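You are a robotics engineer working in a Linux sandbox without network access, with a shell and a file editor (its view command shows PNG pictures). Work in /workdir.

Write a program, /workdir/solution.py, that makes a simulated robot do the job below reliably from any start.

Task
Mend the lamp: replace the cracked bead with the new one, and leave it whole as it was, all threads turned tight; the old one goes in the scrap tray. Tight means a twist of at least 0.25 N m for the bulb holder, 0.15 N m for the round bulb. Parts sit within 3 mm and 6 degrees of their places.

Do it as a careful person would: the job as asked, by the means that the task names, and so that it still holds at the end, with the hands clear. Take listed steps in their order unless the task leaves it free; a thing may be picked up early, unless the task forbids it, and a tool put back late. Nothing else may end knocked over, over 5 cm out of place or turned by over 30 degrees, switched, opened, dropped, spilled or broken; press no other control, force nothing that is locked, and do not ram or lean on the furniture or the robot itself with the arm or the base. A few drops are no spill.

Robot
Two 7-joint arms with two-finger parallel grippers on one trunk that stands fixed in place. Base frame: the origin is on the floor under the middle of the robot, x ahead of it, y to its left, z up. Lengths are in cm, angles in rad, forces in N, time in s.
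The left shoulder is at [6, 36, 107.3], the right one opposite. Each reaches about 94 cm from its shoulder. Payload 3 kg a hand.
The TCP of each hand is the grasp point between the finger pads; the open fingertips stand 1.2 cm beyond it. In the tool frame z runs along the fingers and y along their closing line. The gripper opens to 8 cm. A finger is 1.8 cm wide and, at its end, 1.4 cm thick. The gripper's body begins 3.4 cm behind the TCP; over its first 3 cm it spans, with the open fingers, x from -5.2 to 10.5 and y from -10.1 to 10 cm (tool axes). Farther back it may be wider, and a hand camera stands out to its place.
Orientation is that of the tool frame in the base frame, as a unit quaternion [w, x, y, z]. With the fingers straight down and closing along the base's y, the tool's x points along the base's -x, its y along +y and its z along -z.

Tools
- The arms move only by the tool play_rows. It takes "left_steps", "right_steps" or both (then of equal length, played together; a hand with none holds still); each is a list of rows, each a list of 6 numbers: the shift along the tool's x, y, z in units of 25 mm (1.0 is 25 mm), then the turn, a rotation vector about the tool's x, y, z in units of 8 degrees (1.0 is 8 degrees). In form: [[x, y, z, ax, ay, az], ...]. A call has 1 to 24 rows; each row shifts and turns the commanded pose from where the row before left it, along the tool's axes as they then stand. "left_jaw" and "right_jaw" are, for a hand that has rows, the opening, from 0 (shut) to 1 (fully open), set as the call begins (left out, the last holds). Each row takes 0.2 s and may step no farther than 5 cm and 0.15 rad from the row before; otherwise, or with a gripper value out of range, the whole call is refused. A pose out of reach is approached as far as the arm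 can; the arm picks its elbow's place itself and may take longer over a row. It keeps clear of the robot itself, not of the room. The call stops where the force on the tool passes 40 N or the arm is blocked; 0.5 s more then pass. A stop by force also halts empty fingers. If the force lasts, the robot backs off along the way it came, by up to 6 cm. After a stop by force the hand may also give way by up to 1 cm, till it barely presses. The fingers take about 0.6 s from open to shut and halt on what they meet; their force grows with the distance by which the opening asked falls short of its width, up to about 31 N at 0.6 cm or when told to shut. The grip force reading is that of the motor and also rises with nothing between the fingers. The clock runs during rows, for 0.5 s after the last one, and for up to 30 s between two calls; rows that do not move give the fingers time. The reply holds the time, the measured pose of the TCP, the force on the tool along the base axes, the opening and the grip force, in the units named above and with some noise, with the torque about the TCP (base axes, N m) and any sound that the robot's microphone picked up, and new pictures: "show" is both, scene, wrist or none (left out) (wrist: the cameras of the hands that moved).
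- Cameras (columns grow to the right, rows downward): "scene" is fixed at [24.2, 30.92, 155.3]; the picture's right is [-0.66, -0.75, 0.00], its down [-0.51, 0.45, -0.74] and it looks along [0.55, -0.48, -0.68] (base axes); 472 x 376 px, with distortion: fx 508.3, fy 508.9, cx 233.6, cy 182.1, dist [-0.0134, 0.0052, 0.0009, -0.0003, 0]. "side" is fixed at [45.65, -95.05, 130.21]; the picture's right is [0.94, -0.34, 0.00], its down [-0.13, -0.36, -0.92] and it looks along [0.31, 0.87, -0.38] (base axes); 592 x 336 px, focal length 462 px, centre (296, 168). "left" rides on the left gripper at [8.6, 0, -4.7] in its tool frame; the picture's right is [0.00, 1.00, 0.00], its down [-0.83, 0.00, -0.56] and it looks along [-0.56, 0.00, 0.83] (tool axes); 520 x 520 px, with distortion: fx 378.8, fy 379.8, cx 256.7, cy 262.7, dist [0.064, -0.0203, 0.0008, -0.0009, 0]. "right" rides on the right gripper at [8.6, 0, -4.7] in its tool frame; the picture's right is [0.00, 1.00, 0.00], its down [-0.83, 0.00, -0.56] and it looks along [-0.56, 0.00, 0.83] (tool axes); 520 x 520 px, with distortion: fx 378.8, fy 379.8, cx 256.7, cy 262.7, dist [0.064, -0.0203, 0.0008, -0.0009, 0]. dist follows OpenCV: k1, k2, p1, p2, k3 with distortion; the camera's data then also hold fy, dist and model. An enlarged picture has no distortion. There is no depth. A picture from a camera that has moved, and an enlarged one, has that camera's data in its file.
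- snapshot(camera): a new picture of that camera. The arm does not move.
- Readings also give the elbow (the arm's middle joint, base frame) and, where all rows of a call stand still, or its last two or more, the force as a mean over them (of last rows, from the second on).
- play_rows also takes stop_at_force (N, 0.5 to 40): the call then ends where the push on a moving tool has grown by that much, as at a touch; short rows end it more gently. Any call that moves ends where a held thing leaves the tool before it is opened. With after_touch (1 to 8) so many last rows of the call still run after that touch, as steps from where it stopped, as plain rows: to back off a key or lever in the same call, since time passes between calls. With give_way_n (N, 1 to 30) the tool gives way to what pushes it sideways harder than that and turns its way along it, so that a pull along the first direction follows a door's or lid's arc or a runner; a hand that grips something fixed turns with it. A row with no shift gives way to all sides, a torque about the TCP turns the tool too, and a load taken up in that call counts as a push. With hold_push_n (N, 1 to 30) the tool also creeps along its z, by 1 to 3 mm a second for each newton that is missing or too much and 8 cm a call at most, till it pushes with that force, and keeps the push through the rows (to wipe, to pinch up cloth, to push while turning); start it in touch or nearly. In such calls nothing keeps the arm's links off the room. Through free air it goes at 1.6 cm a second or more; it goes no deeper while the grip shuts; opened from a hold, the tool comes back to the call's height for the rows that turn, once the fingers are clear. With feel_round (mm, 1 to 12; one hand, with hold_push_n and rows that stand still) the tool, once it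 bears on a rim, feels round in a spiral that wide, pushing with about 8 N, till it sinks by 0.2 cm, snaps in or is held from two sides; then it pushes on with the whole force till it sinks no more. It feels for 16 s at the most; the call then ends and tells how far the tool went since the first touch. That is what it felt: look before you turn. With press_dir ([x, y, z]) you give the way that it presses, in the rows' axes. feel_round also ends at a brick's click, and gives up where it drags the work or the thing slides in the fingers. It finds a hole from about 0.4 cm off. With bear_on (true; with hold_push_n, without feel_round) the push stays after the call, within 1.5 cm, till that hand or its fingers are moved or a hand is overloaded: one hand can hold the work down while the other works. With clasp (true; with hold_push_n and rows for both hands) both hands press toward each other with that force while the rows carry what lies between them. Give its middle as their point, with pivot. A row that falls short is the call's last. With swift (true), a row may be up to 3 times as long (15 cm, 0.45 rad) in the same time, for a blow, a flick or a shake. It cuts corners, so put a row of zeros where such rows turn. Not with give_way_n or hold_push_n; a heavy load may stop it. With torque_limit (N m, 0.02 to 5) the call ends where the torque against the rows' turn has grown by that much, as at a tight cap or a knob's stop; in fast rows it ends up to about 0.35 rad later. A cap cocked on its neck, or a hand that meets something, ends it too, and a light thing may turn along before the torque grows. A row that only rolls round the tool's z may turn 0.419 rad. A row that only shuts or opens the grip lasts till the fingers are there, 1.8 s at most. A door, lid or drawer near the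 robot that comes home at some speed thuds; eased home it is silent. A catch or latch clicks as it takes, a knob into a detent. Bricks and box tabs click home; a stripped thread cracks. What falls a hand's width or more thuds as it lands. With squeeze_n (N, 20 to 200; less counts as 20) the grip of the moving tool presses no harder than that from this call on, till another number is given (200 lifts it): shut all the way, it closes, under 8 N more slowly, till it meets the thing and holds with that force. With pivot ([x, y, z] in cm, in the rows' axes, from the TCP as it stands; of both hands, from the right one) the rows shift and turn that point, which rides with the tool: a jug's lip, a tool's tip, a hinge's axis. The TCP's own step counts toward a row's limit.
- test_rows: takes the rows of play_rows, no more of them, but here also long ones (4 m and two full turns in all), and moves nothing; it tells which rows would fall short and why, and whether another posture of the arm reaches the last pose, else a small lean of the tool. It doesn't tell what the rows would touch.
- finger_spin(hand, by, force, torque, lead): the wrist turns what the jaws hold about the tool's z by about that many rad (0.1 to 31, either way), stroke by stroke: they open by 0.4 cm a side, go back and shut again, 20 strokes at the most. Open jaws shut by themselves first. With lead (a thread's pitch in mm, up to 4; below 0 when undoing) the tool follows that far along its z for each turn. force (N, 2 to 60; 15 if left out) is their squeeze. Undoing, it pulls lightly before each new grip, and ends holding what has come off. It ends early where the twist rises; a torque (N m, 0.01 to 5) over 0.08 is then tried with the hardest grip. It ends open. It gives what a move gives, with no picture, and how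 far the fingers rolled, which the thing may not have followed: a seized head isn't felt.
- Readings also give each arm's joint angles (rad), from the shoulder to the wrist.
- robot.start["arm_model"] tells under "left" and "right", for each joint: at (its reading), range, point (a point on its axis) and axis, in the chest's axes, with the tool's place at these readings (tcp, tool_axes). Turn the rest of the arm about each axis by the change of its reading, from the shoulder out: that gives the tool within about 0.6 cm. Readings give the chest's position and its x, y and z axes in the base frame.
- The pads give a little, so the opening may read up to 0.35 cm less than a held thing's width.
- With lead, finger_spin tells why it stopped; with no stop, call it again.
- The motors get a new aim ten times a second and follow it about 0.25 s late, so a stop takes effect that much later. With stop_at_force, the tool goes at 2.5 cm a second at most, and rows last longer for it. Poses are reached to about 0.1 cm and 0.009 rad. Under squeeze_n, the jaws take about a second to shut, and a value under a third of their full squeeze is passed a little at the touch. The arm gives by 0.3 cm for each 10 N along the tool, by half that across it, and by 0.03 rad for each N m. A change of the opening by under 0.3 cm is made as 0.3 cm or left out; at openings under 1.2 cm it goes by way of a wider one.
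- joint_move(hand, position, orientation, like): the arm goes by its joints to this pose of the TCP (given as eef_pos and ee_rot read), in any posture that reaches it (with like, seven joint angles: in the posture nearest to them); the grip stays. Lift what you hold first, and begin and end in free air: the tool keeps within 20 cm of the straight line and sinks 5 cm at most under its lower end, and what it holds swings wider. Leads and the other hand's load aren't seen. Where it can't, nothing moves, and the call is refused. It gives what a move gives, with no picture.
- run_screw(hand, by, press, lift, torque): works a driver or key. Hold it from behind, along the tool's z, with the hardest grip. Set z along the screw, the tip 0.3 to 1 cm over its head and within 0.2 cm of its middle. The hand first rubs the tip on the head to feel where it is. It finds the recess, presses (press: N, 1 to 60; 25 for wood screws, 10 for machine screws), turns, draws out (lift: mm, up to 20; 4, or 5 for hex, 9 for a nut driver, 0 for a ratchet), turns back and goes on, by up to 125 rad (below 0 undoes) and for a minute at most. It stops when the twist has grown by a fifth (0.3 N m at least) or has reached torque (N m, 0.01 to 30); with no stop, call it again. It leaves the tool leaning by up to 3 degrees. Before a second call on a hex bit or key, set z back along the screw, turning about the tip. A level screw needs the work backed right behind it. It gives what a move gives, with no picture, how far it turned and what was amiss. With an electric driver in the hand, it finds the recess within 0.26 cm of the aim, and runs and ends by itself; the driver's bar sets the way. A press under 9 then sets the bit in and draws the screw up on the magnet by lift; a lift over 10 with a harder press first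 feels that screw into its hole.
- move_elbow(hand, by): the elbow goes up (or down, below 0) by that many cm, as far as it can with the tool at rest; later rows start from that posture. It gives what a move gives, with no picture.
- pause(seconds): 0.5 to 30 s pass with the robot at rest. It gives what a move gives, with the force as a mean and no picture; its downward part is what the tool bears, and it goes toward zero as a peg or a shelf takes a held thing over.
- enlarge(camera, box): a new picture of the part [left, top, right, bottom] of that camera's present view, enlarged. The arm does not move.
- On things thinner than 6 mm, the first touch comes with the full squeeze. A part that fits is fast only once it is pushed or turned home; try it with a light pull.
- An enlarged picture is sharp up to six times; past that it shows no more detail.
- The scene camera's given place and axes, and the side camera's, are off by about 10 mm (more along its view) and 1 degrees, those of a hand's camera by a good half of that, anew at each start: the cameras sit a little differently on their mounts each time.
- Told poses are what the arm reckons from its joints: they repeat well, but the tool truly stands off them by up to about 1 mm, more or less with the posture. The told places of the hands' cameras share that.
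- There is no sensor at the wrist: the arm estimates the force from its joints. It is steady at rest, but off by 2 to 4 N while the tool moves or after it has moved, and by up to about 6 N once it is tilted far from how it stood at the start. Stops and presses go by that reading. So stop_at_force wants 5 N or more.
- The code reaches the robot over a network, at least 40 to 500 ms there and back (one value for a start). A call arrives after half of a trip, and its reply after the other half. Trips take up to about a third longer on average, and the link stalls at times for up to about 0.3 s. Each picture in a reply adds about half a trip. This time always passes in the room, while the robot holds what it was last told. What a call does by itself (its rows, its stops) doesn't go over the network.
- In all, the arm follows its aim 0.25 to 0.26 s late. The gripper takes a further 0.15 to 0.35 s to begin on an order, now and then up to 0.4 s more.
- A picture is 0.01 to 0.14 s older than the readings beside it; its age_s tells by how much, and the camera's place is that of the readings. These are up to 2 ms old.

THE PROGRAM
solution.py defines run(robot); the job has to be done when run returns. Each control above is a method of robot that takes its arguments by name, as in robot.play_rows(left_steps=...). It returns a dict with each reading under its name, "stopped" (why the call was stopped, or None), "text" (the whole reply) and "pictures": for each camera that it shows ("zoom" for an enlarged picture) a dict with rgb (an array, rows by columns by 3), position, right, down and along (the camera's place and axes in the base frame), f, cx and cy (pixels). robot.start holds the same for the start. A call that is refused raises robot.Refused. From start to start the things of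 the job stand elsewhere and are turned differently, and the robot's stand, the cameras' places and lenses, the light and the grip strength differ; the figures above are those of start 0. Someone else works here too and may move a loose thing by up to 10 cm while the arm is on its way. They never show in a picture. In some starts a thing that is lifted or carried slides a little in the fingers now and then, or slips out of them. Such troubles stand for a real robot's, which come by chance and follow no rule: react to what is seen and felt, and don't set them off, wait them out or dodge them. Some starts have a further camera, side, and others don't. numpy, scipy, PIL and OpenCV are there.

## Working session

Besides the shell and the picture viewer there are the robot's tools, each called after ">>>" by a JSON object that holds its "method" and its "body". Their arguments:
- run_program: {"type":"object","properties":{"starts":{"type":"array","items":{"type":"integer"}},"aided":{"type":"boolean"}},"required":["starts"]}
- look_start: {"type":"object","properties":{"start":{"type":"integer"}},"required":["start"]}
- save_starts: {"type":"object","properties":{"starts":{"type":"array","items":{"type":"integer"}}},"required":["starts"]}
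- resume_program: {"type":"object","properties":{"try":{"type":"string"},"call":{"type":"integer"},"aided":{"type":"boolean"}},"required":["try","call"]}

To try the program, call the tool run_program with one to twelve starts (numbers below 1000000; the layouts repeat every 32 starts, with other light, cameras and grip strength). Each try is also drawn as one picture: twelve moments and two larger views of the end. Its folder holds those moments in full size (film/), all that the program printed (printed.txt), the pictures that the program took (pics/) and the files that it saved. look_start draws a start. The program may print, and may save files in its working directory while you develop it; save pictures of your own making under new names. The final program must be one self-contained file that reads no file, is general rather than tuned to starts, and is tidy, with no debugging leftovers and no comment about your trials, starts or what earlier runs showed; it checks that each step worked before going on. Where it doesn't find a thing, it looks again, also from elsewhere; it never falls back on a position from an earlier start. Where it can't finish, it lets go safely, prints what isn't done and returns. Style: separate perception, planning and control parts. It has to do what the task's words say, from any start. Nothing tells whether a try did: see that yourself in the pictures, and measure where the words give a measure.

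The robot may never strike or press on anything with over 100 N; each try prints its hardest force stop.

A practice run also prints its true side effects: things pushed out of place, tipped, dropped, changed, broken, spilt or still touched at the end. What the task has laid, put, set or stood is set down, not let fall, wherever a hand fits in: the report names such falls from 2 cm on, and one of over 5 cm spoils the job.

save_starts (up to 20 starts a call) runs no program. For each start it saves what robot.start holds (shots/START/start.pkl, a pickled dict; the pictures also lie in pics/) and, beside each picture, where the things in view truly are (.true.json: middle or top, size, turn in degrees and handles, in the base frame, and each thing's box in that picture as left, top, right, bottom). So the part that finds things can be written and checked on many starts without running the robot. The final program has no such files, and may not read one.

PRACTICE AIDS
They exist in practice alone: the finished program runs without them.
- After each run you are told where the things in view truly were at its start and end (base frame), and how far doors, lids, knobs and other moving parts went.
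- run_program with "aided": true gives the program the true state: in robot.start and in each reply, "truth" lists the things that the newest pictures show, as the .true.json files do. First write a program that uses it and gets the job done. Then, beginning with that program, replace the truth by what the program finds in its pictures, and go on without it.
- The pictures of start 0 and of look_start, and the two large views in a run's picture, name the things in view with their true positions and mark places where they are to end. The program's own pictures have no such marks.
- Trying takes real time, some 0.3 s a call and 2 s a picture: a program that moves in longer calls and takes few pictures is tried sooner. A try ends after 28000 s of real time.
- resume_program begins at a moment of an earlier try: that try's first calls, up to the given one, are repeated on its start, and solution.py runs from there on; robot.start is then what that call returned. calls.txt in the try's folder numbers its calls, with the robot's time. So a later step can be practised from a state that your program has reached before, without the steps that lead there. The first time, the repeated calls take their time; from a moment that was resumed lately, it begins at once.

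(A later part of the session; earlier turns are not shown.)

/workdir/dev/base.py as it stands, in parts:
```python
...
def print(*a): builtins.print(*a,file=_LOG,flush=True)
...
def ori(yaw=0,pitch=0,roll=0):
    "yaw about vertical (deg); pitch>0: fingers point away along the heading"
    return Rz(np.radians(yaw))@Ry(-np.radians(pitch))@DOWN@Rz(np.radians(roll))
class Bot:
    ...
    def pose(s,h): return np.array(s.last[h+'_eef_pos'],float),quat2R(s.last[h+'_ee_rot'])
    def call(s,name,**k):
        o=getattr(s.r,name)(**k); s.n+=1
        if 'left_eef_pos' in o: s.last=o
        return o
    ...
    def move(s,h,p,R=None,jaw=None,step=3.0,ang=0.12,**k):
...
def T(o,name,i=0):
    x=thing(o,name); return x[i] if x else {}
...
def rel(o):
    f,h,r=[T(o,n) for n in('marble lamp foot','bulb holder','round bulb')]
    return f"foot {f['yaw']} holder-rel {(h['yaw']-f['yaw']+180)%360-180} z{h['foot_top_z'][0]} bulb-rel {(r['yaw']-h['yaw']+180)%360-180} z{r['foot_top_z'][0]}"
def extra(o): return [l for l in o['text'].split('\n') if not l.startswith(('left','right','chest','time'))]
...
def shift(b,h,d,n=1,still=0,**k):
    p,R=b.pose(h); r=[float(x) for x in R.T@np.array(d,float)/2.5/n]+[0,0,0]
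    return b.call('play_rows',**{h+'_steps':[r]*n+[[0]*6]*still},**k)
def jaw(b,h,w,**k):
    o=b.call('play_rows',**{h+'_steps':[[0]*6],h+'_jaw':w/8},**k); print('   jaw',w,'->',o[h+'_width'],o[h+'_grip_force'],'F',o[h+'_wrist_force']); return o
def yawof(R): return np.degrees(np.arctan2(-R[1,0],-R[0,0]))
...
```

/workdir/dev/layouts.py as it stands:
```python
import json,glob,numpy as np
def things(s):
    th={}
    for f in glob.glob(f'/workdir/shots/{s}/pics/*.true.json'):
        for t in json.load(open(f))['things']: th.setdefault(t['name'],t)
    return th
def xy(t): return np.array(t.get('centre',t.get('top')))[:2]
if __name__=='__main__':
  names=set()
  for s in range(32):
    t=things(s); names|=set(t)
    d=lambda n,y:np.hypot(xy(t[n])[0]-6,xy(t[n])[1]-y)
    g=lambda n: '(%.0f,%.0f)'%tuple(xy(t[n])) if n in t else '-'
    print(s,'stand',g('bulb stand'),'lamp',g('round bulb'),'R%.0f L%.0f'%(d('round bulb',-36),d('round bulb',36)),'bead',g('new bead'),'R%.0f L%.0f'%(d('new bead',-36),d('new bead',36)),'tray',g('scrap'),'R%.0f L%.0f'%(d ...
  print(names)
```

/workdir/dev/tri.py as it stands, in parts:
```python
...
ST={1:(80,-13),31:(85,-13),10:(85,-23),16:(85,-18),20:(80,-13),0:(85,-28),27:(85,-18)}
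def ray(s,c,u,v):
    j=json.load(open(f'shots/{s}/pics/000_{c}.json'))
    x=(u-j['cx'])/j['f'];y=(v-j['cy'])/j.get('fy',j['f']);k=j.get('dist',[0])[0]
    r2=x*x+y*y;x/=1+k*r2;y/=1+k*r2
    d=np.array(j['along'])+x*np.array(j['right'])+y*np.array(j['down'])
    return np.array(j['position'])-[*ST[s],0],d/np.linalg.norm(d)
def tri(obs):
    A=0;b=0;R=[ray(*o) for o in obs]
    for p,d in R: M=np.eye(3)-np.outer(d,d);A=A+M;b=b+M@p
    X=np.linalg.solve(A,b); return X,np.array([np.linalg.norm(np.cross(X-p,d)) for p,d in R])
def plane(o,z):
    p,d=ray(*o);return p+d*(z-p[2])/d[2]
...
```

View /workdir/view/a.png

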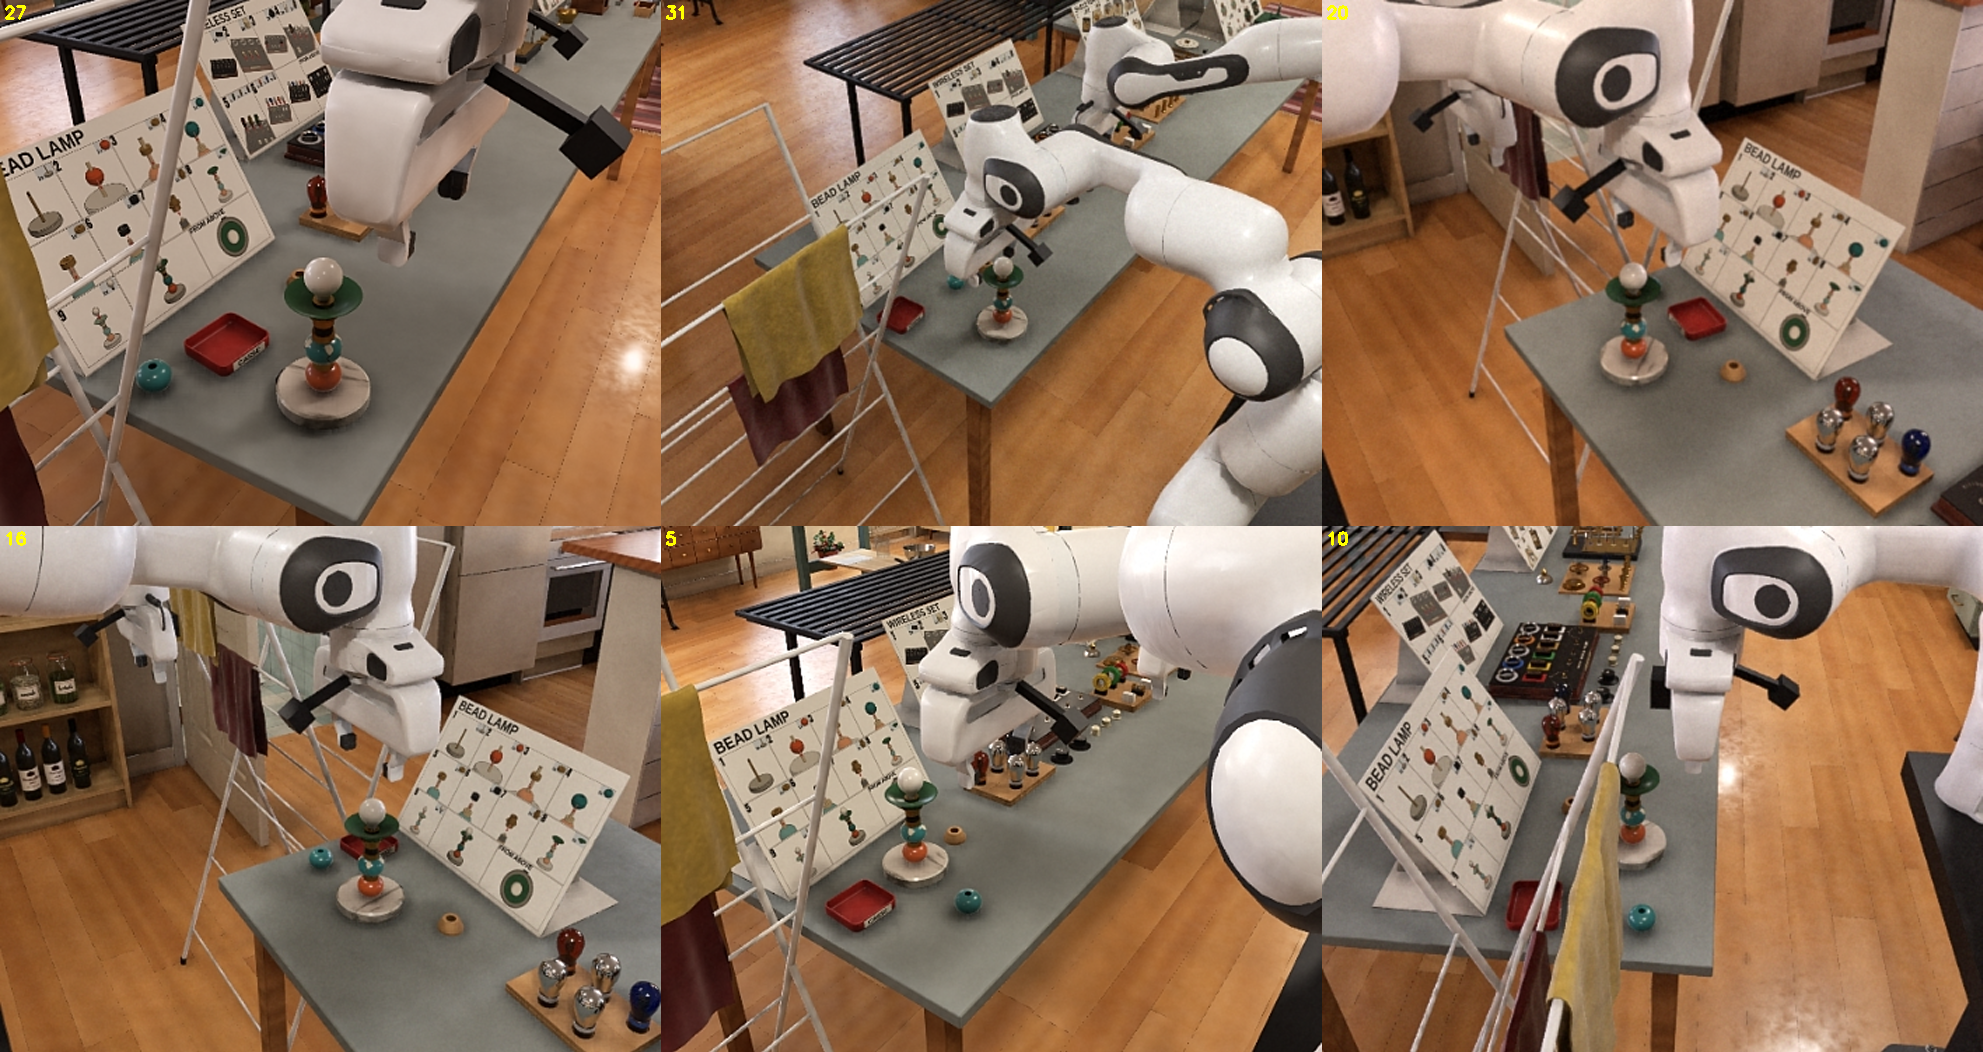

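```bash
cd /workdir; cat >> dev/tri.py <<'E'
print('---')
ST[5]=(80,-23)
print('near front foot',[plane(o,0) for o in [(1,'left',277,106),(16,'left',256,99),(27,'left',252,102),(31,'left',253,95),(20,'left',273,72),(10,'left',269,54)]])
print('cross',tri([(27,'scene',108/1.4,462/1.4),(31,'scene',211/1.4,360/1.4),(5,'scene',122/1.4,419/1.4)]))
print('top',tri([(1,'scene',222,46),(31,'scene',188,127),(10,'scene',226,94),(0,'scene',121,63),(5,'scene',186/1.4,111/1.4)]))
# plane y of pole in wrist pictures
for s,u,v in [(1,296,440),(16,246,440),(27,240,440),(31,244,440),(20,310,440),(10,305,440)]:
    p,d=ray(s,'left',u,v); a=np.array([-16.1,127.9]);b=np.array([26,0])-a
    t=np.linalg.solve(np.c_[d[[0,2]],-b],a-p[[0,2]]); print(s,p,p+d*t[0])
E
python dev/tri.py | sed -n '/---/,$p'
```

```text
---
near front foot [array([-18.6,  37.5,   0. ]), array([-19.2,  39.4,   0. ]), array([-18.6,  39. ,   0. ]), array([-17.6,  39. ,   0. ]), array([-20. ,  37.8,   0. ]), array([-18.9,  38.9,   0. ])]
cross (array([-11.3,  49.9,  90. ]), array([1.1, 1.3, 0.2]))
top (array([-16.1,  36.5, 128.2]), array([1.4, 0.5, 0.6, 0.6, 1.2]))
1 [-43.7  31.7 117. ] [-4.8 35.9 93.7]
16 [-42.8  39.4 119.8] [-6.2 38.4 97.8]
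27 [-43.6  40.5 121.8] [-6.9 38.8 99.8]
31 [-41.   40.  123.4] [ -8.1  38.8 103.7]
20 [-36.1  33.3 115.9] [-6.2 37.8 97.8]
10 [-31.5  35.3 122.3] [-10.   38.2 109.3]
```

```bash
cd /workdir; cat > dev/study.py <<'E'
import numpy as np,sys
sys.path.insert(0,'dev')
from layouts import things,xy
from scipy.spatial.transform import Rotation as Rot
np.set_printoptions(precision=1,suppress=True)
DOWN=np.diag([-1.,1,-1])
def attitude(heading,tilt,roll):
    a=np.radians(np.stack(np.broadcast_arrays(heading,-np.asarray(tilt),-np.asarray(roll)),-1))
    return Rot.from_euler('ZYZ',a).as_matrix()@DOWN
HAND=np.array([(0,y,-5.6,2.2) for y in range(-8,9,2)]+[(0,y,-9.4,3.2) for y in(-7,-3.5,0,3.5,7)]+[(-3.4,0,-6.5,1.8),(9,0,-5.5,2.1),(6,0,-8,1.4),(0,0,-13,4.4),(0,0,-16.5,4.6),(0,0,-20.7,4.8),(0,0,-24.5,4.4)])
def unit(v): return v/np.linalg.norm(v,axis=-1,keepdims=True)
def body(hand,p,R):
    side=1 if hand=='left' else -1
    S=np.array([6,36*side,107.3]); z=R[...,2]; A=p-20.7*z
    n=unit(S-A-np.sum((S-A)*z,-1,keepdims=True)*z); W=A+8.8*n
    d=np.linalg.norm(W-S,axis=-1); u=unit(S-W)
    a6=np.cross(z,n)   # left of the forearm
    inner=-side*a6
    up=np.cross(u,a6); up*=np.sign(np.sum(up*-z,-1,keepdims=True))
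    ang=np.arccos(np.clip((39.28**2+d**2-32.66**2)/(2*39.28*d),-1,1))+0.212
    back=np.cos(ang)[...,None]*u+np.sin(ang)[...,None]*up
    C=[p+R@h[:3] for h in HAND]; r=list(HAND[:,3])
    C.append(p+R@np.array([0,6*side,-12.8])); r.append(3.2)
    for c,rr in [((W+A)/2,5.5),(W,5.5),(W+5*inner,5.5)]+[(W+k*back+8.5*inner,4.6) for k in(0,6,12,18)]+[(W+k*back,6) for k in(22,28,34,40)]:
        C.append(c); r.append(rr)
    roll=np.arctan2(np.sum(np.cross(n,R[...,0])*z,-1),np.sum(n*R[...,0],-1))
    q7=-side*roll; q7=np.where(q7>2.3,q7-2*np.pi,q7)
    return np.stack(C,-2),np.array(r),d,q7
def clear(C,r,cyl,st,card):
    out={'table':C[...,2]-74-r}
    out['cyl']=np.min([np.hypot(np.maximum(np.hypot(C[...,0]-x,C[...,1]-y)-rr,0),np.maximum(C[...,2]-top,0))-r for x,y,rr,top in cyl],0)
    pole=(st[0]-16+(128-C[...,2])*0.33-0.7-C[...,0])*0.95
    out['rack']=np.hypot(np.maximum(pole,0),np.maximum(st[1]+37-C[...,1],0))-r
    out['card']=np.hypot(np.maximum(card-C[...,0],0),np.maximum(C[...,2]-101,0))-r
    return {k:v.min(-1) for k,v in out.items()}
ST={0:(85,-28),6:(85,-28),11:(80,-23),17:(85,-28),21:(85,-28)}
if __name__=='__main__':
  for s in range(32):
    t=things(s)
    st=ST.get(s) or tuple(np.round(xy(t['drying tea towel'])+[16,-68]))
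    if s==3: st=(90,-33)
    L=xy(t['round bulb']);B=xy(t['new bead']);Tr=xy(t['scrap'])
    for what,P in(('bead',B),('tray',Tr)):
        cyl=[(*L,6.2,76.2),(*L,2.3,84 if what=='bead' else 80),(*L,.5,87.1),(*st,2.2,76),(st[0]+4,st[1]-18,9,83.5),(*Tr,5.5,76.2)]+([(*B,2.3,77.4)] if what=='tray' else [])
        res=[]
        for hand in('right','left'):
            S=np.array([6,36 if hand=='left' else -36]); h0=np.degrees(np.arctan2(*(P-S)[::-1]))
            H,Ti,Ro=[g.ravel() for g in np.meshgrid(h0+np.arange(-45,46,7.5),np.arange(0,61,5),np.arange(0,360,15.))]
            R=attitude(H,Ti,Ro)
            c=np.r_[P,75.7] if what=='bead' else np.r_[P-1.2*unit(P-S),76.7]
            p=c-(1.2 if what=='bead' else 1.55)*R[...,2]
            C,r,d,q7=body(hand,p,R); cl=clear(C,r,cyl,st,st[0]+10.5)
            m=np.min([cl['table']+1,cl['cyl'],cl['rack'],cl['card']+1],0)
            ok=(q7>-3.45)&(q7<1.9)
            sc=np.where(ok,np.minimum(np.minimum(m,2.5),np.minimum((71.94-d)*1.5,2.5))-Ti*0.002,-99); i=sc.argmax()
            res.append(f"{hand[0]} sc{sc[i]:.1f} dh{H[i]-h0:.0f} t{Ti[i]} r{Ro[i]:.0f} slack{71.94-d[i]:.1f} "+(' '.join(f'{k}{v[i]:.1f}' for k,v in cl.items() if v[i]<2.5)) if sc[i]>-1 else hand[0]+' no')
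        if 'r sc2.5' not in res[0]: print(s,what,' | '.join(res))
E
python dev/study.py
```

```text
1 tray r sc0.8 dh-30 t55 r165 slack0.9 table1.6 cyl0.9 | l sc2.5 dh0 t5 r30 slack3.4 card1.8
7 tray r sc2.2 dh-38 t45 r150 slack1.6 cyl2.3 | l sc2.4 dh-8 t35 r30 slack1.8 table1.9
8 bead r sc2.4 dh-22 t30 r30 slack1.8 table1.5 | l sc2.5 dh15 t10 r0 slack9.6 
8 tray r sc2.4 dh-30 t30 r0 slack1.7 table2.2 | l sc2.4 dh-8 t45 r135 slack1.8 table1.6
10 tray r sc2.4 dh-15 t40 r60 slack1.7 table1.5 | l sc2.5 dh8 t25 r45 slack1.8 
15 bead r sc2.0 dh-38 t40 r150 slack1.5 table2.1 cyl2.1 | l sc2.2 dh0 t45 r150 slack1.5 table1.5
16 tray r sc-0.9 dh0 t50 r90 slack-0.5 table-1.0 cyl-0.2 | l sc2.5 dh15 t20 r315 slack2.7 
20 bead r no | l sc2.5 dh22 t10 r315 slack5.1 card2.2
22 tray r sc0.7 dh38 t50 r240 slack0.6 table-0.2 cyl1.3 card0.6 | l sc2.4 dh-15 t40 r120 slack1.8 table1.5 card2.3
24 bead r sc-0.4 dh-30 t55 r225 slack-0.2 table-1.2 cyl0.2 | l sc2.4 dh8 t30 r315 slack2.4 table2.2 card2.1
25 bead r sc0.3 dh38 t60 r180 slack1.0 table0.8 cyl0.4 | l sc2.5 dh-45 t0 r75 slack2.5 card1.9
26 tray r sc1.4 dh-38 t60 r180 slack1.0 table0.7 cyl1.9 | l sc2.5 dh-8 t5 r0 slack1.7 
27 bead r no | l sc1.1 dh8 t30 r270 slack1.2 table1.4 cyl1.2 rack1.1 card0.3
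27 tray r sc2.4 dh15 t30 r0 slack2.2 table2.2 | l sc2.4 dh-30 t30 r0 slack1.9 table2.2
31 bead r sc1.9 dh22 t40 r135 slack1.7 table1.1 cyl2.0 card2.4 | l sc-0.7 dh-38 t60 r180 slack-0.4 table0.8 cyl1.4 card1.9
31 tray r no | l sc2.5 dh22 t25 r315 slack1.9 card1.7
```

```bash
cd /workdir; cat > dev/e14.py <<'E'
def run(robot):
    b=Bot(robot); h='right'
    L=np.array(T(robot.start,'round bulb')['centre'][:2])
    b.move('left',[32,22,117],ori())
    b.move(h,[*L,104],ori())
    o=b.call('snapshot',camera='scene')
    roll(b,h,-90,n=5)
    b.move(h,[*L,92.8],ori(yawof(b.pose(h)[1])),jaw=0.7)
    o=jaw(b,h,0)
    for i in range(12):
        if o['right_wrist_force'][2]>31: break
        F=np.array(o['right_wrist_force']); d=np.clip((33-F[2])/30,0,0.3)
        o=shift(b,h,[F[0]/120,F[1]/120,-d],still=1); print('press',o['right_eef_pos'],o['right_wrist_force'],o['right_moment'][2],rel(o))
    for i in range(17):
        o=roll(b,h,8,n=1,still=0)
        print(8*(i+1),o['right_eef_pos'],o['right_wrist_force'],'M',o['right_moment'][2],rel(o),extra(o))
        if o['stopped']: break
    o=jaw(b,h,5.6); print(o['right_moment'],rel(o))
    b.move(h,[*L,104])
E
cat dev/base.py dev/e14.py > solution.py
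```

```text
(no output)
```

>>> {"method": "run_program", "body": {"starts": [0,1,2], "aided": true}}

```text
start 0: the program ran to its end; ended at 40 s after 32 calls; force stops 0; side effects: none; picture: runs/017_start0/film.png
truly, at the start (base frame, cm): marble lamp foot middle [70.8, -19.7, 80.5], turned -109.0 degrees; orange bead middle [70.6, -19.6, 77.9], turned -109.0 degrees; brass ring middle [70.6, -19.6, 80.1], turned -109.0 degrees; new bead middle [71.9, 0.8, 75.7], turned 101.0 degrees; brass ring middle [70.6, -19.6, 84.5], turned -109.0 degrees; black collar middle [70.6, -19.6, 85.6], turned -109.0 degrees; green enamel shade middle [70.6, -19.6, 89.1], turned -109.0 degrees; bulb holder middle [70.6, -19.6, 87.9], turned -109.0 degrees; round bulb middle [70.6, -19.6, 91.5], turned -109.0 degrees; cracked bead middle [70.6, -19.6, 82.3], turned -109.0 degrees; scrap top [86.3, -7.6, 74.4], turned -60.0 degrees
truly, at the end (base frame, cm): marble lamp foot middle [70.6, -19.6, 80.5], turned -170.0 degrees; orange bead middle [70.5, -19.4, 77.9], turned -170.0 degrees; brass ring middle [70.5, -19.4, 80.1], turned -170.0 degrees; new bead middle [71.9, 0.8, 75.7], turned 101.0 degrees; brass ring middle [70.5, -19.4, 84.5], turned -171.0 degrees; black collar middle [70.5, -19.4, 85.6], turned -171.0 degrees; green enamel shade middle [70.6, -19.4, 89.1], turned 141.0 degrees; bulb holder middle [70.5, -19.4, 87.9], turned 138.0 degrees; round bulb middle [70.5, -19.4, 91.5], turned 138.0 degrees; cracked bead middle [70.5, -19.4, 82.3], turned -170.0 degrees; scrap top [86.3, -7.6, 74.4], turned -60.0 degrees; bulb stand middle [85.0, -28.0, 75.0], turned -90.0 degrees; scrap tray middle [86.3, -7.6, 75.1], turned -60.0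 degrees; lamp leaflet middle [106.5, -21.8, 87.3], turned -89.0 degrees; drying tea towel middle [68.9, 39.8, 118.6], its own corners [[69.4, 28.9, 106.8], [69.6, 50.9, 108.5], [68.3, 49.8, 107.4], [68.7, 27.9, 109.3]], 6% lying open; silver valve middle [85.2, -49.7, 79.1], turned -90.0 degrees

start 1: the program ran to its end; ended at 46 s after 33 calls; force stops 0; side effects: none; picture: runs/017_start1/film.png
truly, at the start (base frame, cm): marble lamp foot middle [68.6, 3.4, 80.5], turned -100.0 degrees; orange bead middle [68.4, 3.5, 77.9], turned -100.0 degrees; brass ring middle [68.4, 3.5, 80.1], turned -100.0 degrees; new bead middle [60.5, 16.6, 75.7], turned 178.0 degrees; brass ring middle [68.4, 3.5, 84.5], turned -100.0 degrees; black collar middle [68.4, 3.5, 85.6], turned -100.0 degrees; green enamel shade middle [68.4, 3.5, 89.1], turned -100.0 degrees; bulb holder middle [68.4, 3.5, 87.9], turned -100.0 degrees; round bulb middle [68.4, 3.5, 91.5], turned -100.0 degrees; cracked bead middle [68.4, 3.5, 82.3], turned -100.0 degrees; scrap top [82.4, 12.7, 74.4], turned -86.0 degrees; drying tea towel middle [63.9, 54.8, 118.6], its own corners [[64.4, 43.9, 106.8], [64.6, 65.9, 108.5], [63.3, 64.8, 107.4], [63.7, 42.9, 109.3]], 6% lying open; bulb stand middle [80.0, -13.0, 75.0], turned -90.0 degrees; silver valve middle [80.2, -34.7, 79.1], turned -90.0 degrees
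truly, at the end (base frame, cm): marble lamp foot middle [68.6, 3.3, 80.5], turned -167.0 degrees; orange bead middle [68.5, 3.5, 77.9], turned -167.0 degrees; brass ring middle [68.5, 3.5, 80.1], turned -167.0 degrees; new bead middle [60.5, 16.6, 75.7], turned 178.0 degrees; brass ring middle [68.5, 3.5, 84.5], turned -167.0 degrees; black collar middle [68.5, 3.5, 85.6], turned -168.0 degrees; green enamel shade middle [68.6, 3.5, 89.1], turned 143.0 degrees; bulb holder middle [68.5, 3.5, 87.9], turned 139.0 degrees; round bulb middle [68.5, 3.5, 91.5], turned 139.0 degrees; cracked bead middle [68.5, 3.5, 82.3], turned -167.0 degrees; scrap top [82.4, 12.7, 74.4], turned -86.0 degrees; scrap tray middle [82.4, 12.7, 75.1], turned -86.0 degrees; bulb stand middle [80.0, -13.0, 75.0], turned -90.0 degrees; lamp leaflet middle [100.4, -3.7, 87.3], turned -96.0 degrees

start 2: the program ran to its end; ended at 48 s after 34 calls; force stops 0; side effects: none; picture: runs/017_start2/film.png
truly, at the start (base frame, cm): marble lamp foot middle [78.6, -6.7, 80.5], turned -77.0 degrees; orange bead middle [78.4, -6.8, 77.9], turned -77.0 degrees; brass ring middle [78.4, -6.8, 80.1], turned -77.0 degrees; new bead middle [58.1, 6.2, 75.7], turned -109.0 degrees; brass ring middle [78.4, -6.8, 84.5], turned -77.0 degrees; black collar middle [78.4, -6.8, 85.6], turned -77.0 degrees; green enamel shade middle [78.4, -6.8, 89.1], turned -77.0 degrees; bulb holder middle [78.4, -6.8, 87.9], turned -77.0 degrees; round bulb middle [78.4, -6.8, 91.5], turned -77.0 degrees; cracked bead middle [78.4, -6.8, 82.3], turned -77.0 degrees; scrap top [74.3, 8.0, 74.4], turned 114.0 degrees; drying tea towel middle [63.9, 49.8, 118.6], its own corners [[64.4, 38.9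, 106.8], [64.6, 60.9, 108.5], [63.3, 59.8, 107.4], [63.7, 37.9, 109.3]], 6% lying open; drying tea towel middle [72.0, 49.1, 95.2], its own corners [[73.3, 36.8, 85.4], [73.2, 59.2, 85.2], [71.4, 60.7, 84.1], [71.3, 38.3, 83.9]], 5% lying open; scrap tray middle [74.3, 8.0, 75.1], turned 114.0 degrees
truly, at the end (base frame, cm): marble lamp foot middle [78.6, -7.1, 80.5], turned -139.0 degrees; orange bead middle [78.4, -7.0, 77.9], turned -139.0 degrees; brass ring middle [78.4, -7.0, 80.1], turned -139.0 degrees; new bead middle [58.1, 6.2, 75.7], turned -109.0 degrees; brass ring middle [78.4, -7.0, 84.5], turned -139.0 degrees; black collar middle [78.4, -7.0, 85.6], turned -140.0 degrees; green enamel shade middle [78.5, -7.0, 89.1], turned 170.0 degrees; bulb holder middle [78.4, -7.0, 87.9], turned 166.0 degrees; round bulb middle [78.4, -7.0, 91.5], turned 166.0 degrees; cracked bead middle [78.4, -7.0, 82.3], turned -139.0 degrees; scrap top [74.3, 8.0, 74.4], turned 114.0 degrees; bulb stand middle [80.0, -18.0, 75.0], turned -90.0 degrees; lamp leaflet middle [103.5, -6.8, 87.3], turned -89.0 degrees; scrap tray middle [74.3, 8.0, 75.1], turned 114.0 degrees; orange valve middle [87.4, -36.4, 79.1], turned -90.0 degrees; silver valve middle [80.2, -39.7, 79.1], turned -90.0 degrees
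```

```bash
cd /workdir; for s in 0 1 2; do grep -v "move" runs/017_start$s/log.txt | cut -c1-200; done
```

```text
   jaw 0 -> 4.33 30.8 F [0.7, 1.3, 0.4]
press [70.59, -19.52, 92.86] [-1.1, 0.7, 5.6] 0.06 foot -109.0 holder-rel 0.0 z86.2 bulb-rel 0.0 z88.1
press [70.59, -19.51, 92.86] [-2.7, -0.1, 11.3] 0.06 foot -109.0 holder-rel 0.0 z86.2 bulb-rel 0.0 z88.1
press [70.6, -19.51, 92.86] [-4.5, -0.7, 16.6] 0.05 foot -109.0 holder-rel 0.0 z86.2 bulb-rel 0.0 z88.1
press [70.59, -19.51, 92.86] [-2.3, -0.8, 21.1] 0.04 foot -109.0 holder-rel 0.0 z86.2 bulb-rel 0.0 z88.1
press [70.59, -19.51, 92.85] [-3.8, -1.4, 26.4] 0.05 foot -109.0 holder-rel 0.0 z86.2 bulb-rel 0.0 z88.1
press [70.6, -19.51, 92.85] [-5.0, -1.6, 30.0] 0.06 foot -109.0 holder-rel 0.0 z86.2 bulb-rel 0.0 z88.1
press [70.6, -19.5, 92.85] [-5.9, -2.0, 31.8] 0.09 foot -109.0 holder-rel 0.0 z86.2 bulb-rel 0.0 z88.1
8 [70.62, -19.51, 92.85] [-5.4, -2.2, 30.5] M 0.16 foot -109.0 holder-rel -8.0 z86.2 bulb-rel 0.0 z88.1 []
16 [70.64, -19.5, 92.86] [-3.9, -1.2, 30.4] M 0.25 foot -109.0 holder-rel -16.0 z86.2 bulb-rel 0.0 z88.1 []
24 [70.65, -19.5, 92.86] [-2.1, -2.9, 29.5] M 0.43 foot -109.0 holder-rel -24.0 z86.2 bulb-rel 0.0 z88.1 []
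32 [70.67, -19.51, 92.86] [-1.9, -2.2, 29.6] M 0.63 foot -110.0 holder-rel -31.0 z86.2 bulb-rel 0.0 z88.1 []
40 [70.69, -19.52, 92.86] [-2.3, -1.9, 29.1] M 0.71 foot -110.0 holder-rel -38.0 z86.2 bulb-rel 0.0 z88.1 []
48 [70.73, -19.53, 92.84] [-3.3, -2.0, 28.7] M 0.88 foot -110.0 holder-rel -45.0 z86.2 bulb-rel -1.0 z88.1 []
56 [70.83, -19.47, 92.79] [-0.8, -0.5, 27.8] M 0.74 foot -112.0 holder-rel -49.0 z86.2 bulb-rel 0.0 z88.1 []
64 [70.83, -19.48, 92.58] [3.1, -0.2, 25.7] M 0.7 foot -112.0 holder-rel -49.0 z86.2 bulb-rel 0.0 z88.1 []
72 [70.66, -19.43, 92.48] [0.4, -1.4, 22.9] M 0.6 foot -117.0 holder-rel -49.0 z86.2 bulb-rel 0.0 z88.1 []
80 [70.7, -19.5, 92.45] [0.8, -2.2, 22.2] M 0.8 foot -122.0 holder-rel -50.0 z86.2 bulb-rel 0.0 z88.1 []
88 [70.7, -19.46, 92.43] [0.6, -2.3, 22.2] M 0.87 foot -129.0 holder-rel -50.0 z86.2 bulb-rel 0.0 z88.1 []
96 [70.63, -19.45, 92.41] [-0.4, -1.5, 22.1] M 0.77 foot -136.0 holder-rel -50.0 z86.2 bulb-rel 0.0 z88.1 []
104 [70.71, -19.54, 92.36] [0.7, -1.3, 21.2] M 0.64 foot -143.0 holder-rel -50.0 z86.2 bulb-rel 0.0 z88.1 []
112 [70.74, -19.51, 92.35] [-1.5, -0.8, 22.2] M 0.83 foot -149.0 holder-rel -51.0 z86.2 bulb-rel 0.0 z88.1 []
120 [70.67, -19.55, 92.34] [-0.6, -0.2, 20.5] M 0.72 foot -157.0 holder-rel -51.0 z86.2 bulb-rel 0.0 z88.1 []
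128 [70.63, -19.54, 92.35] [0.0, -1.9, 20.4] M 0.81 foot -163.0 holder-rel -52.0 z86.2 bulb-rel 0.0 z88.1 []
136 [70.62, -19.53, 92.34] [-2.5, -1.8, 20.9] M 0.73 foot -170.0 holder-rel -52.0 z86.2 bulb-rel 0.0 z88.1 []
   jaw 5.6 -> 5.58 0.1 F [-0.6, 0.3, -0.7]
[0.01, -0.08, 0.14] foot -170.0 holder-rel -52.0 z86.2 bulb-rel 0.0 z88.1
   jaw 0 -> 4.32 40.4 F [0.7, -2.3, 1.4]
press [68.41, 3.52, 92.78] [-0.9, -1.7, 6.2] 0.13 foot -100.0 holder-rel 0.0 z86.2 bulb-rel 0.0 z88.1
press [68.41, 3.52, 92.78] [-2.2, -3.0, 11.1] 0.14 foot -100.0 holder-rel 0.0 z86.2 bulb-rel 0.0 z88.1
press [68.41, 3.52, 92.77] [-0.6, -2.2, 15.4] 0.15 foot -100.0 holder-rel 0.0 z86.2 bulb-rel 0.0 z88.1
press [68.41, 3.52, 92.77] [-1.9, -3.5, 20.4] 0.16 foot -100.0 holder-rel 0.0 z86.2 bulb-rel 0.0 z88.1
press [68.41, 3.52, 92.77] [-3.5, -2.9, 24.9] 0.16 foot -100.0 holder-rel 0.0 z86.2 bulb-rel 0.0 z88.1
press [68.41, 3.52, 92.77] [-1.2, -1.6, 27.6] 0.16 foot -100.0 holder-rel -1.0 z86.2 bulb-rel 0.0 z88.1
press [68.41, 3.52, 92.77] [-2.3, -2.8, 30.9] 0.17 foot -100.0 holder-rel -1.0 z86.2 bulb-rel 0.0 z88.1
press [68.42, 3.53, 92.75] [-3.9, -4.0, 31.6] 0.08 foot -100.0 holder-rel -1.0 z86.2 bulb-rel 0.0 z88.1
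8 [68.43, 3.53, 92.74] [-6.2, -6.0, 30.7] M 0.14 foot -100.0 holder-rel -9.0 z86.2 bulb-rel 0.0 z88.1 []
16 [68.43, 3.54, 92.74] [-5.8, -5.6, 31.4] M 0.13 foot -100.0 holder-rel -16.0 z86.2 bulb-rel 0.0 z88.1 []
24 [68.42, 3.54, 92.73] [-1.4, -3.5, 27.1] M 0.39 foot -100.0 holder-rel -24.0 z86.2 bulb-rel 0.0 z88.1 []
32 [68.42, 3.55, 92.73] [-2.7, -2.6, 27.5] M 0.56 foot -100.0 holder-rel -32.0 z86.2 bulb-rel 0.0 z88.1 []
40 [68.44, 3.57, 92.67] [-3.1, -2.7, 28.9] M 0.54 foot -101.0 holder-rel -39.0 z86.2 bulb-rel 0.0 z88.1 []
48 [68.44, 3.59, 92.6] [-0.7, -2.7, 28.4] M 0.8 foot -101.0 holder-rel -44.0 z86.2 bulb-rel 0.0 z88.1 []
56 [68.45, 3.62, 92.53] [-2.1, -2.0, 26.8] M 0.86 foot -101.0 holder-rel -50.0 z86.2 bulb-rel 0.0 z88.1 []
64 [68.43, 3.6, 92.46] [-2.5, -0.2, 25.0] M 0.9 foot -104.0 holder-rel -51.0 z86.2 bulb-rel -1.0 z88.1 []
72 [68.51, 3.57, 92.4] [0.6, -2.3, 23.1] M 0.92 foot -111.0 holder-rel -51.0 z86.2 bulb-rel 0.0 z88.1 []
80 [68.47, 3.59, 92.38] [-0.9, 1.2, 23.7] M 0.84 foot -118.0 holder-rel -52.0 z86.2 bulb-rel 0.0 z88.1 []
88 [68.43, 3.56, 92.37] [-3.7, -1.9, 24.2] M 0.81 foot -125.0 holder-rel -52.0 z86.2 bulb-rel 0.0 z88.1 []
96 [68.47, 3.49, 92.37] [-1.0, -3.9, 23.9] M 0.67 foot -131.0 holder-rel -53.0 z86.2 bulb-rel 0.0 z88.1 []
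104 [68.42, 3.61, 92.35] [-1.7, -3.6, 23.5] M 0.76 foot -138.0 holder-rel -53.0 z86.2 bulb-rel 0.0 z88.1 []
112 [68.47, 3.51, 92.35] [-2.4, -1.3, 24.1] M 0.71 foot -145.0 holder-rel -54.0 z86.2 bulb-rel 0.0 z88.1 []
120 [68.44, 3.54, 92.34] [1.1, -1.5, 21.9] M 0.66 foot -152.0 holder-rel -54.0 z86.2 bulb-rel 0.0 z88.1 []
128 [68.45, 3.54, 92.33] [0.6, -1.6, 20.9] M 0.72 foot -159.0 holder-rel -54.0 z86.2 bulb-rel 0.0 z88.1 []
136 [68.48, 3.54, 92.33] [1.9, -1.6, 21.3] M 0.57 foot -167.0 holder-rel -54.0 z86.2 bulb-rel 0.0 z88.1 []
   jaw 5.6 -> 5.64 0.0 F [0.2, -1.2, -0.2]
[0.04, 0.1, 0.01] foot -167.0 holder-rel -54.0 z86.2 bulb-rel 0.0 z88.1
   jaw 0 -> 4.3 40.7 F [-4.3, -1.3, -0.4]
press [78.35, -6.79, 92.82] [-4.3, -1.4, 3.5] -0.19 foot -77.0 holder-rel 0.0 z86.2 bulb-rel 0.0 z88.1
press [78.35, -6.79, 92.82] [-4.3, -1.4, 7.8] -0.2 foot -77.0 holder-rel 0.0 z86.2 bulb-rel 0.0 z88.1
press [78.36, -6.79, 92.82] [-5.7, -2.3, 12.3] -0.19 foot -77.0 holder-rel 0.0 z86.2 bulb-rel 0.0 z88.1
press [78.35, -6.79, 92.82] [-3.7, -1.1, 16.0] -0.21 foot -77.0 holder-rel 0.0 z86.2 bulb-rel 0.0 z88.1
press [78.36, -6.79, 92.82] [-5.0, -1.7, 20.5] -0.22 foot -77.0 holder-rel 0.0 z86.2 bulb-rel 1.0 z88.1
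press [78.35, -6.8, 92.82] [-3.1, -0.8, 24.4] -0.21 foot -77.0 holder-rel 1.0 z86.2 bulb-rel 0.0 z88.1
press [78.38, -6.8, 92.81] [-4.4, -1.3, 27.6] -0.23 foot -77.0 holder-rel 1.0 z86.2 bulb-rel 0.0 z88.1
press [78.39, -6.8, 92.81] [-5.4, -1.7, 30.4] -0.24 foot -77.0 holder-rel 1.0 z86.2 bulb-rel 0.0 z88.1
press [78.38, -6.8, 92.8] [-2.5, -0.5, 31.5] -0.26 foot -77.0 holder-rel 1.0 z86.2 bulb-rel 0.0 z88.1
8 [78.38, -6.8, 92.8] [-3.8, -0.1, 31.9] M -0.04 foot -77.0 holder-rel -6.0 z86.2 bulb-rel 0.0 z88.1 []
16 [78.37, -6.79, 92.8] [-3.4, -0.1, 32.3] M 0.01 foot -77.0 holder-rel -14.0 z86.2 bulb-rel 0.0 z88.1 []
24 [78.37, -6.79, 92.79] [-3.7, -1.5, 32.0] M 0.18 foot -77.0 holder-rel -22.0 z86.2 bulb-rel 0.0 z88.1 []
32 [78.36, -6.79, 92.79] [-5.0, -0.5, 31.3] M 0.4 foot -77.0 holder-rel -29.0 z86.2 bulb-rel -1.0 z88.1 []
40 [78.36, -6.78, 92.79] [-5.4, -1.4, 31.8] M 0.6 foot -77.0 holder-rel -37.0 z86.2 bulb-rel 0.0 z88.1 []
48 [78.35, -6.73, 92.78] [-5.5, -1.5, 31.3] M 0.7 foot -77.0 holder-rel -45.0 z86.2 bulb-rel 0.0 z88.1 []
56 [78.39, -6.69, 92.77] [-3.9, -1.5, 31.1] M 0.76 foot -78.0 holder-rel -51.0 z86.2 bulb-rel -1.0 z88.1 []
64 [78.38, -6.71, 92.46] [0.3, 2.3, 26.1] M 0.44 foot -79.0 holder-rel -51.0 z86.2 bulb-rel 0.0 z88.1 []
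72 [78.4, -6.74, 92.31] [-0.2, 2.1, 24.1] M 0.66 foot -81.0 holder-rel -51.0 z86.2 bulb-rel 0.0 z88.1 []
80 [78.43, -6.84, 92.32] [-0.6, -1.1, 25.4] M 0.63 foot -88.0 holder-rel -52.0 z86.2 bulb-rel 0.0 z88.1 []
88 [78.41, -6.86, 92.32] [0.2, -0.4, 24.1] M 0.52 foot -95.0 holder-rel -53.0 z86.2 bulb-rel 0.0 z88.1 []
96 [78.4, -6.9, 92.31] [1.6, -0.7, 24.0] M 0.51 foot -102.0 holder-rel -53.0 z86.2 bulb-rel 0.0 z88.1 []
104 [78.38, -6.95, 92.31] [0.2, -1.8, 24.2] M 0.51 foot -110.0 holder-rel -53.0 z86.2 bulb-rel 0.0 z88.1 []
112 [78.41, -6.95, 92.31] [-0.4, -3.2, 24.1] M 0.62 foot -117.0 holder-rel -54.0 z86.2 bulb-rel 0.0 z88.1 []
120 [78.38, -6.91, 92.31] [-1.3, -1.4, 24.0] M 0.78 foot -124.0 holder-rel -54.0 z86.2 bulb-rel 0.0 z88.1 []
128 [78.4, -6.95, 92.3] [-1.1, -0.9, 23.3] M 0.73 foot -132.0 holder-rel -54.0 z86.2 bulb-rel 0.0 z88.1 []
136 [78.32, -6.89, 92.3] [-1.5, -1.7, 25.1] M 0.6 foot -139.0 holder-rel -55.0 z86.2 bulb-rel 0.0 z88.1 []
   jaw 5.6 -> 5.65 0.0 F [0.5, -0.1, 0.3]
[0.18, 0.09, -0.15] foot -139.0 holder-rel -55.0 z86.2 bulb-rel 0.0 z88.1
```

```bash
cd /workdir; cut -c1-170 runs/012_start0/log.txt | head -30; echo; cut -c1-170 runs/011_start0/log.txt | tail -34
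```

```text
0 145.9 -3.255 [70.53, -19.63, 93.53] 0.07 [0.9, -0.2, -0.4] foot -109.0 holder-rel 52.0 z86.6 bulb-rel 163.0 z88.6 []
1 147.1 -3.014 [70.54, -19.62, 93.51] 0.17 [0.9, 0.8, 0.7] foot -109.0 holder-rel 51.0 z86.6 bulb-rel 149.0 z88.6 []
2 148.3 -2.775 [70.54, -19.61, 93.5] 0.23 [-0.5, 0.1, 0.3] foot -109.0 holder-rel 51.0 z86.6 bulb-rel 134.0 z88.6 []
3 149.5 -2.527 [70.55, -19.6, 93.47] 0.12 [0.3, -1.4, 0.4] foot -109.0 holder-rel 51.0 z86.6 bulb-rel 119.0 z88.6 []
4 150.8 -2.285 [70.55, -19.59, 93.46] -0.04 [-0.7, -0.6, -0.6] foot -109.0 holder-rel 51.0 z86.6 bulb-rel 104.0 z88.6 []
5 151.9 -2.04 [70.56, -19.59, 93.45] 0.03 [-1.1, -1.1, 0.4] foot -109.0 holder-rel 50.0 z86.6 bulb-rel 90.0 z88.6 []
6 153.2 -1.791 [70.56, -19.59, 93.44] 0.14 [1.4, -1.7, 0.3] foot -109.0 holder-rel 50.0 z86.6 bulb-rel 75.0 z88.5 []
7 154.4 -1.546 [70.55, -19.59, 93.43] 0.02 [1.8, -0.6, -0.5] foot -109.0 holder-rel 50.0 z86.6 bulb-rel 60.0 z88.5 []
8 155.6 -1.3 [70.57, -19.6, 93.42] -0.03 [1.8, 1.2, -1.2] foot -109.0 holder-rel 50.0 z86.6 bulb-rel 45.0 z88.5 []
9 156.8 -1.056 [70.56, -19.59, 93.4] -0.01 [2.4, -1.5, 0.5] foot -109.0 holder-rel 49.0 z86.6 bulb-rel 31.0 z88.5 []
10 158.0 -0.808 [70.56, -19.6, 93.4] 0.08 [3.0, -1.8, -0.1] foot -109.0 holder-rel 38.0 z86.6 bulb-rel 27.0 z88.5 []
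11 159.2 -0.564 [70.56, -19.61, 93.4] 0.04 [2.5, -0.7, -0.2] foot -109.0 holder-rel 23.0 z86.6 bulb-rel 27.0 z88.5 []
12 160.4 -0.319 [70.56, -19.61, 93.39] -0.01 [3.7, -1.2, 0.0] foot -109.0 holder-rel 8.0 z86.6 bulb-rel 27.0 z88.5 []
13 161.6 -0.073 [70.54, -19.6, 93.39] 0.07 [3.3, -2.4, 0.3] foot -109.0 holder-rel -7.0 z86.6 bulb-rel 27.0 z88.5 []
14 162.8 0.169 [70.55, -19.6, 93.38] 0.12 [3.2, -0.6, 1.2] foot -109.0 holder-rel -22.0 z86.6 bulb-rel 27.0 z88.5 []
15 163.9 0.419 [70.55, -19.61, 93.38] 0.07 [2.3, -1.8, 0.8] foot -109.0 holder-rel -37.0 z86.6 bulb-rel 27.0 z88.5 []
undo 0 165.2 0.175 [70.55, -19.6, 93.38] 0.0 [2.5, -1.7, 0.4] foot -109.0 holder-rel -22.0 z86.6 bulb-rel 27.0 z88.5 []
undo 1 166.4 -0.075 [70.56, -19.61, 93.39] -0.06 [0.7, -0.8, 0.3] foot -109.0 holder-rel -7.0 z86.6 bulb-rel 27.0 z88.5 []
undo 2 168.4 -0.319 [70.54, -19.6, 93.4] 0.11 [3.1, -0.3, 0.3] foot -109.0 holder-rel 8.0 z86.6 bulb-rel 27.0 z88.5 []
undo 3 169.6 -0.562 [70.43, -19.52, 93.42] 0.11 [-0.6, 1.5, 0.0] foot -106.0 holder-rel 20.0 z86.6 bulb-rel 27.0 z88.5 []
undo 4 170.8 -0.81 [70.5, -19.59, 93.43] 0.09 [-0.6, -0.7, -0.4] foot -104.0 holder-rel 33.0 z86.6 bulb-rel 27.0 z88.5 []
undo 5 172.0 -1.052 [70.51, -19.6, 93.43] 0.04 [-1.3, -1.3, -0.9] foot -103.0 holder-rel 47.0 z86.6 bulb-rel 27.0 z88.5 []
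undo 6 173.2 -1.307 [70.52, -19.59, 93.66] 0.06 [-0.8, 0.4, -1.5] foot -103.0 holder-rel 62.0 z86.8 bulb-rel 27.0 z88.7 []
undo 7 174.4 -1.552 [70.48, -19.54, 93.64] 0.06 [-0.5, 0.3, -1.5] foot -103.0 holder-rel 77.0 z86.8 bulb-rel 27.0 z88.7 []
undo 8 175.6 -1.791 [70.47, -19.56, 93.69] 0.02 [0.2, -0.3, -1.9] foot -103.0 holder-rel 92.0 z86.8 bulb-rel 27.0 z88.7 []
undo 9 177.6 -2.035 [70.48, -19.57, 93.81] -0.07 [-0.7, 1.6, 2.1] foot -103.0 holder-rel 107.0 z86.9 bulb-rel 27.0 z88.8 []

2 0 274.3 -1.806 [70.51, -19.58, 93.59] 0.04 [0.2, 0.6, 0.5] foot -109.0 holder-rel 21.0 z86.6 bulb-rel -78.0 z88.8 []
2 1 276.1 -0.632 [70.54, -19.6, 93.53] -0.06 [0.0, 1.2, 1.0] foot -109.0 holder-rel 18.0 z86.6 bulb-rel -147.0 z88.8 []
2 2 277.9 0.553 [70.53, -19.62, 93.48] 0.02 [1.9, -1.8, 0.8] foot -109.0 holder-rel 15.0 z86.6 bulb-rel 144.0 z88.7 []
2 3 279.7 1.726 [70.51, -19.66, 93.43] 0.06 [2.7, -0.7, 0.9] foot -109.0 holder-rel 11.0 z86.6 bulb-rel 76.0 z88.7 []
[25] t=285.7 move right -> [ 70.5 -19.6  93.4] err [-0.04 -0.01  0.04] ang 0.34 F [0.4, 0.4, 0.2] w 5.62 0.1
3 0 289.4 -1.815 [70.54, -19.61, 93.32] 0.0 [-0.5, 0.6, 0.5] foot -109.0 holder-rel 8.0 z86.6 bulb-rel 7.0 z88.6 []
3 1 291.2 -0.632 [70.53, -19.64, 93.27] 0.04 [2.7, -0.7, -0.6] foot -109.0 holder-rel 4.0 z86.6 bulb-rel -61.0 z88.6 []
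3 2 293.0 0.545 [70.49, -19.61, 93.22] -0.08 [0.1, 0.0, -0.1] foot -109.0 holder-rel 0.0 z86.6 bulb-rel -128.0 z88.5 []
3 3 294.8 1.721 [70.5, -19.62, 93.18] 0.07 [-0.8, 0.9, 0.9] foot -109.0 holder-rel -45.0 z86.6 bulb-rel -156.0 z88.5 []
[33] t=300.8 move right -> [ 70.5 -19.6  93.2] err [0.02 0.03 0.  ] ang 0.29 F [1.6, 0.1, 0.3] w 5.62 0.1
4 0 304.3 -1.81 [70.53, -19.62, 93.19] 0.06 [0.4, 0.7, 0.4] foot -109.0 holder-rel -117.0 z86.5 bulb-rel -155.0 z88.5 []
4 1 306.1 -0.632 [70.52, -19.62, 93.17] -0.03 [0.4, 1.1, 0.3] foot -109.0 holder-rel 171.0 z86.5 bulb-rel -156.0 z88.4 []
4 2 307.9 0.546 [70.51, -19.61, 93.15] 0.03 [0.3, -0.3, 2.5] foot -109.0 holder-rel 99.0 z86.5 bulb-rel -155.0 z88.4 []
4 3 309.7 1.724 [70.53, -19.62, 93.15] 0.12 [-0.3, 0.9, 2.2] foot -109.0 holder-rel 27.0 z86.5 bulb-rel -155.0 z88.4 []
[41] t=315.9 move right -> [ 70.5 -19.6  93.1] err [-0.05 -0.02  0.05] ang 0.25 F [0.6, 0.3, -0.2] w 5.62 0.1
5 0 319.6 -1.796 [70.49, -19.55, 93.11] 0.11 [1.9, 1.8, 0.0] foot -109.0 holder-rel -45.0 z86.5 bulb-rel -156.0 z88.4 []
5 1 321.4 -0.621 [70.54, -19.58, 93.09] 0.07 [2.1, 3.0, 0.8] foot -109.0 holder-rel -117.0 z86.4 bulb-rel -156.0 z88.4 []
5 2 323.2 0.557 [70.54, -19.67, 93.07] 0.05 [2.6, -2.2, 1.9] foot -109.0 holder-rel 171.0 z86.4 bulb-rel -155.0 z88.3 []
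5 3 325.0 1.733 [70.49, -19.73, 93.04] 0.16 [0.5, -1.5, 2.5] foot -109.0 holder-rel 99.0 z86.4 bulb-rel -155.0 z88.3 []
[49] t=331.1 move right -> [ 70.5 -19.6  93. ] err [-0.03 -0.03 -0.04] ang 0.34 F [0.2, 0.0, 0.3] w 5.66 0.1
6 0 334.7 -1.81 [70.49, -19.67, 92.97] 0.07 [-1.0, 1.8, 0.5] foot -109.0 holder-rel 27.0 z86.4 bulb-rel -156.0 z88.3 []
6 1 336.5 -0.634 [70.5, -19.66, 92.95] 0.04 [-2.9, -0.6, -0.5] foot -109.0 holder-rel -45.0 z86.4 bulb-rel -156.0 z88.3 []
6 2 338.3 0.546 [70.49, -19.61, 92.94] -0.08 [-0.7, -0.9, -0.4] foot -110.0 holder-rel -116.0 z86.3 bulb-rel -155.0 z88.3 []
6 3 340.1 1.723 [70.51, -19.6, 92.92] 0.08 [0.0, 1.3, 2.4] foot -110.0 holder-rel 172.0 z86.3 bulb-rel -156.0 z88.2 []
[57] t=346.1 move right -> [ 70.5 -19.6  92.9] err [-0.07  0.05  0.03] ang 0.34 F [1.5, 1.0, -0.3] w 5.62 0.1
7 0 350.0 -1.798 [70.48, -19.56, 92.93] -0.01 [0.9, -0.4, 2.3] foot -110.0 holder-rel 100.0 z86.3 bulb-rel -155.0 z88.2 []
7 1 351.8 -0.625 [70.54, -19.54, 92.92] -0.01 [0.4, -0.1, 2.8] foot -110.0 holder-rel 28.0 z86.3 bulb-rel -156.0 z88.2 []
7 2 353.7 0.55 [70.58, -19.62, 92.9] 0.06 [2.6, -0.6, 3.4] foot -110.0 holder-rel -44.0 z86.3 bulb-rel -155.0 z88.2 []
7 3 355.5 1.728 [70.51, -19.65, 92.86] 0.11 [0.1, -1.3, 1.8] foot -110.0 holder-rel -115.0 z86.2 bulb-rel -156.0 z88.2 []
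[65] t=361.5 move right -> [ 70.5 -19.6  92.8] err [-0.01  0.02  0.03] ang 0.16 F [0.7, 0.1, -0.7] w 5.66 0.1
8 0 365.2 -1.81 [70.5, -19.59, 92.81] -0.1 [-0.1, 0.2, 0.6] foot -110.0 holder-rel 172.0 z86.2 bulb-rel -155.0 z88.1 []
8 1 367.0 -0.63 [70.52, -19.6, 92.79] 0.14 [-0.6, 1.1, 1.1] foot -110.0 holder-rel 100.0 z86.2 bulb-rel -155.0 z88.1 []
8 2 368.8 0.545 [70.5, -19.63, 92.77] 0.13 [0.3, -1.2, 0.5] foot -111.0 holder-rel 41.0 z86.2 bulb-rel -167.0 z88.1 []
8 3 370.6 1.716 [70.46, -19.63, 92.73] 0.14 [-0.3, -1.8, 3.3] foot -142.0 holder-rel 16.0 z86.2 bulb-rel 177.0 z88.1 []
```

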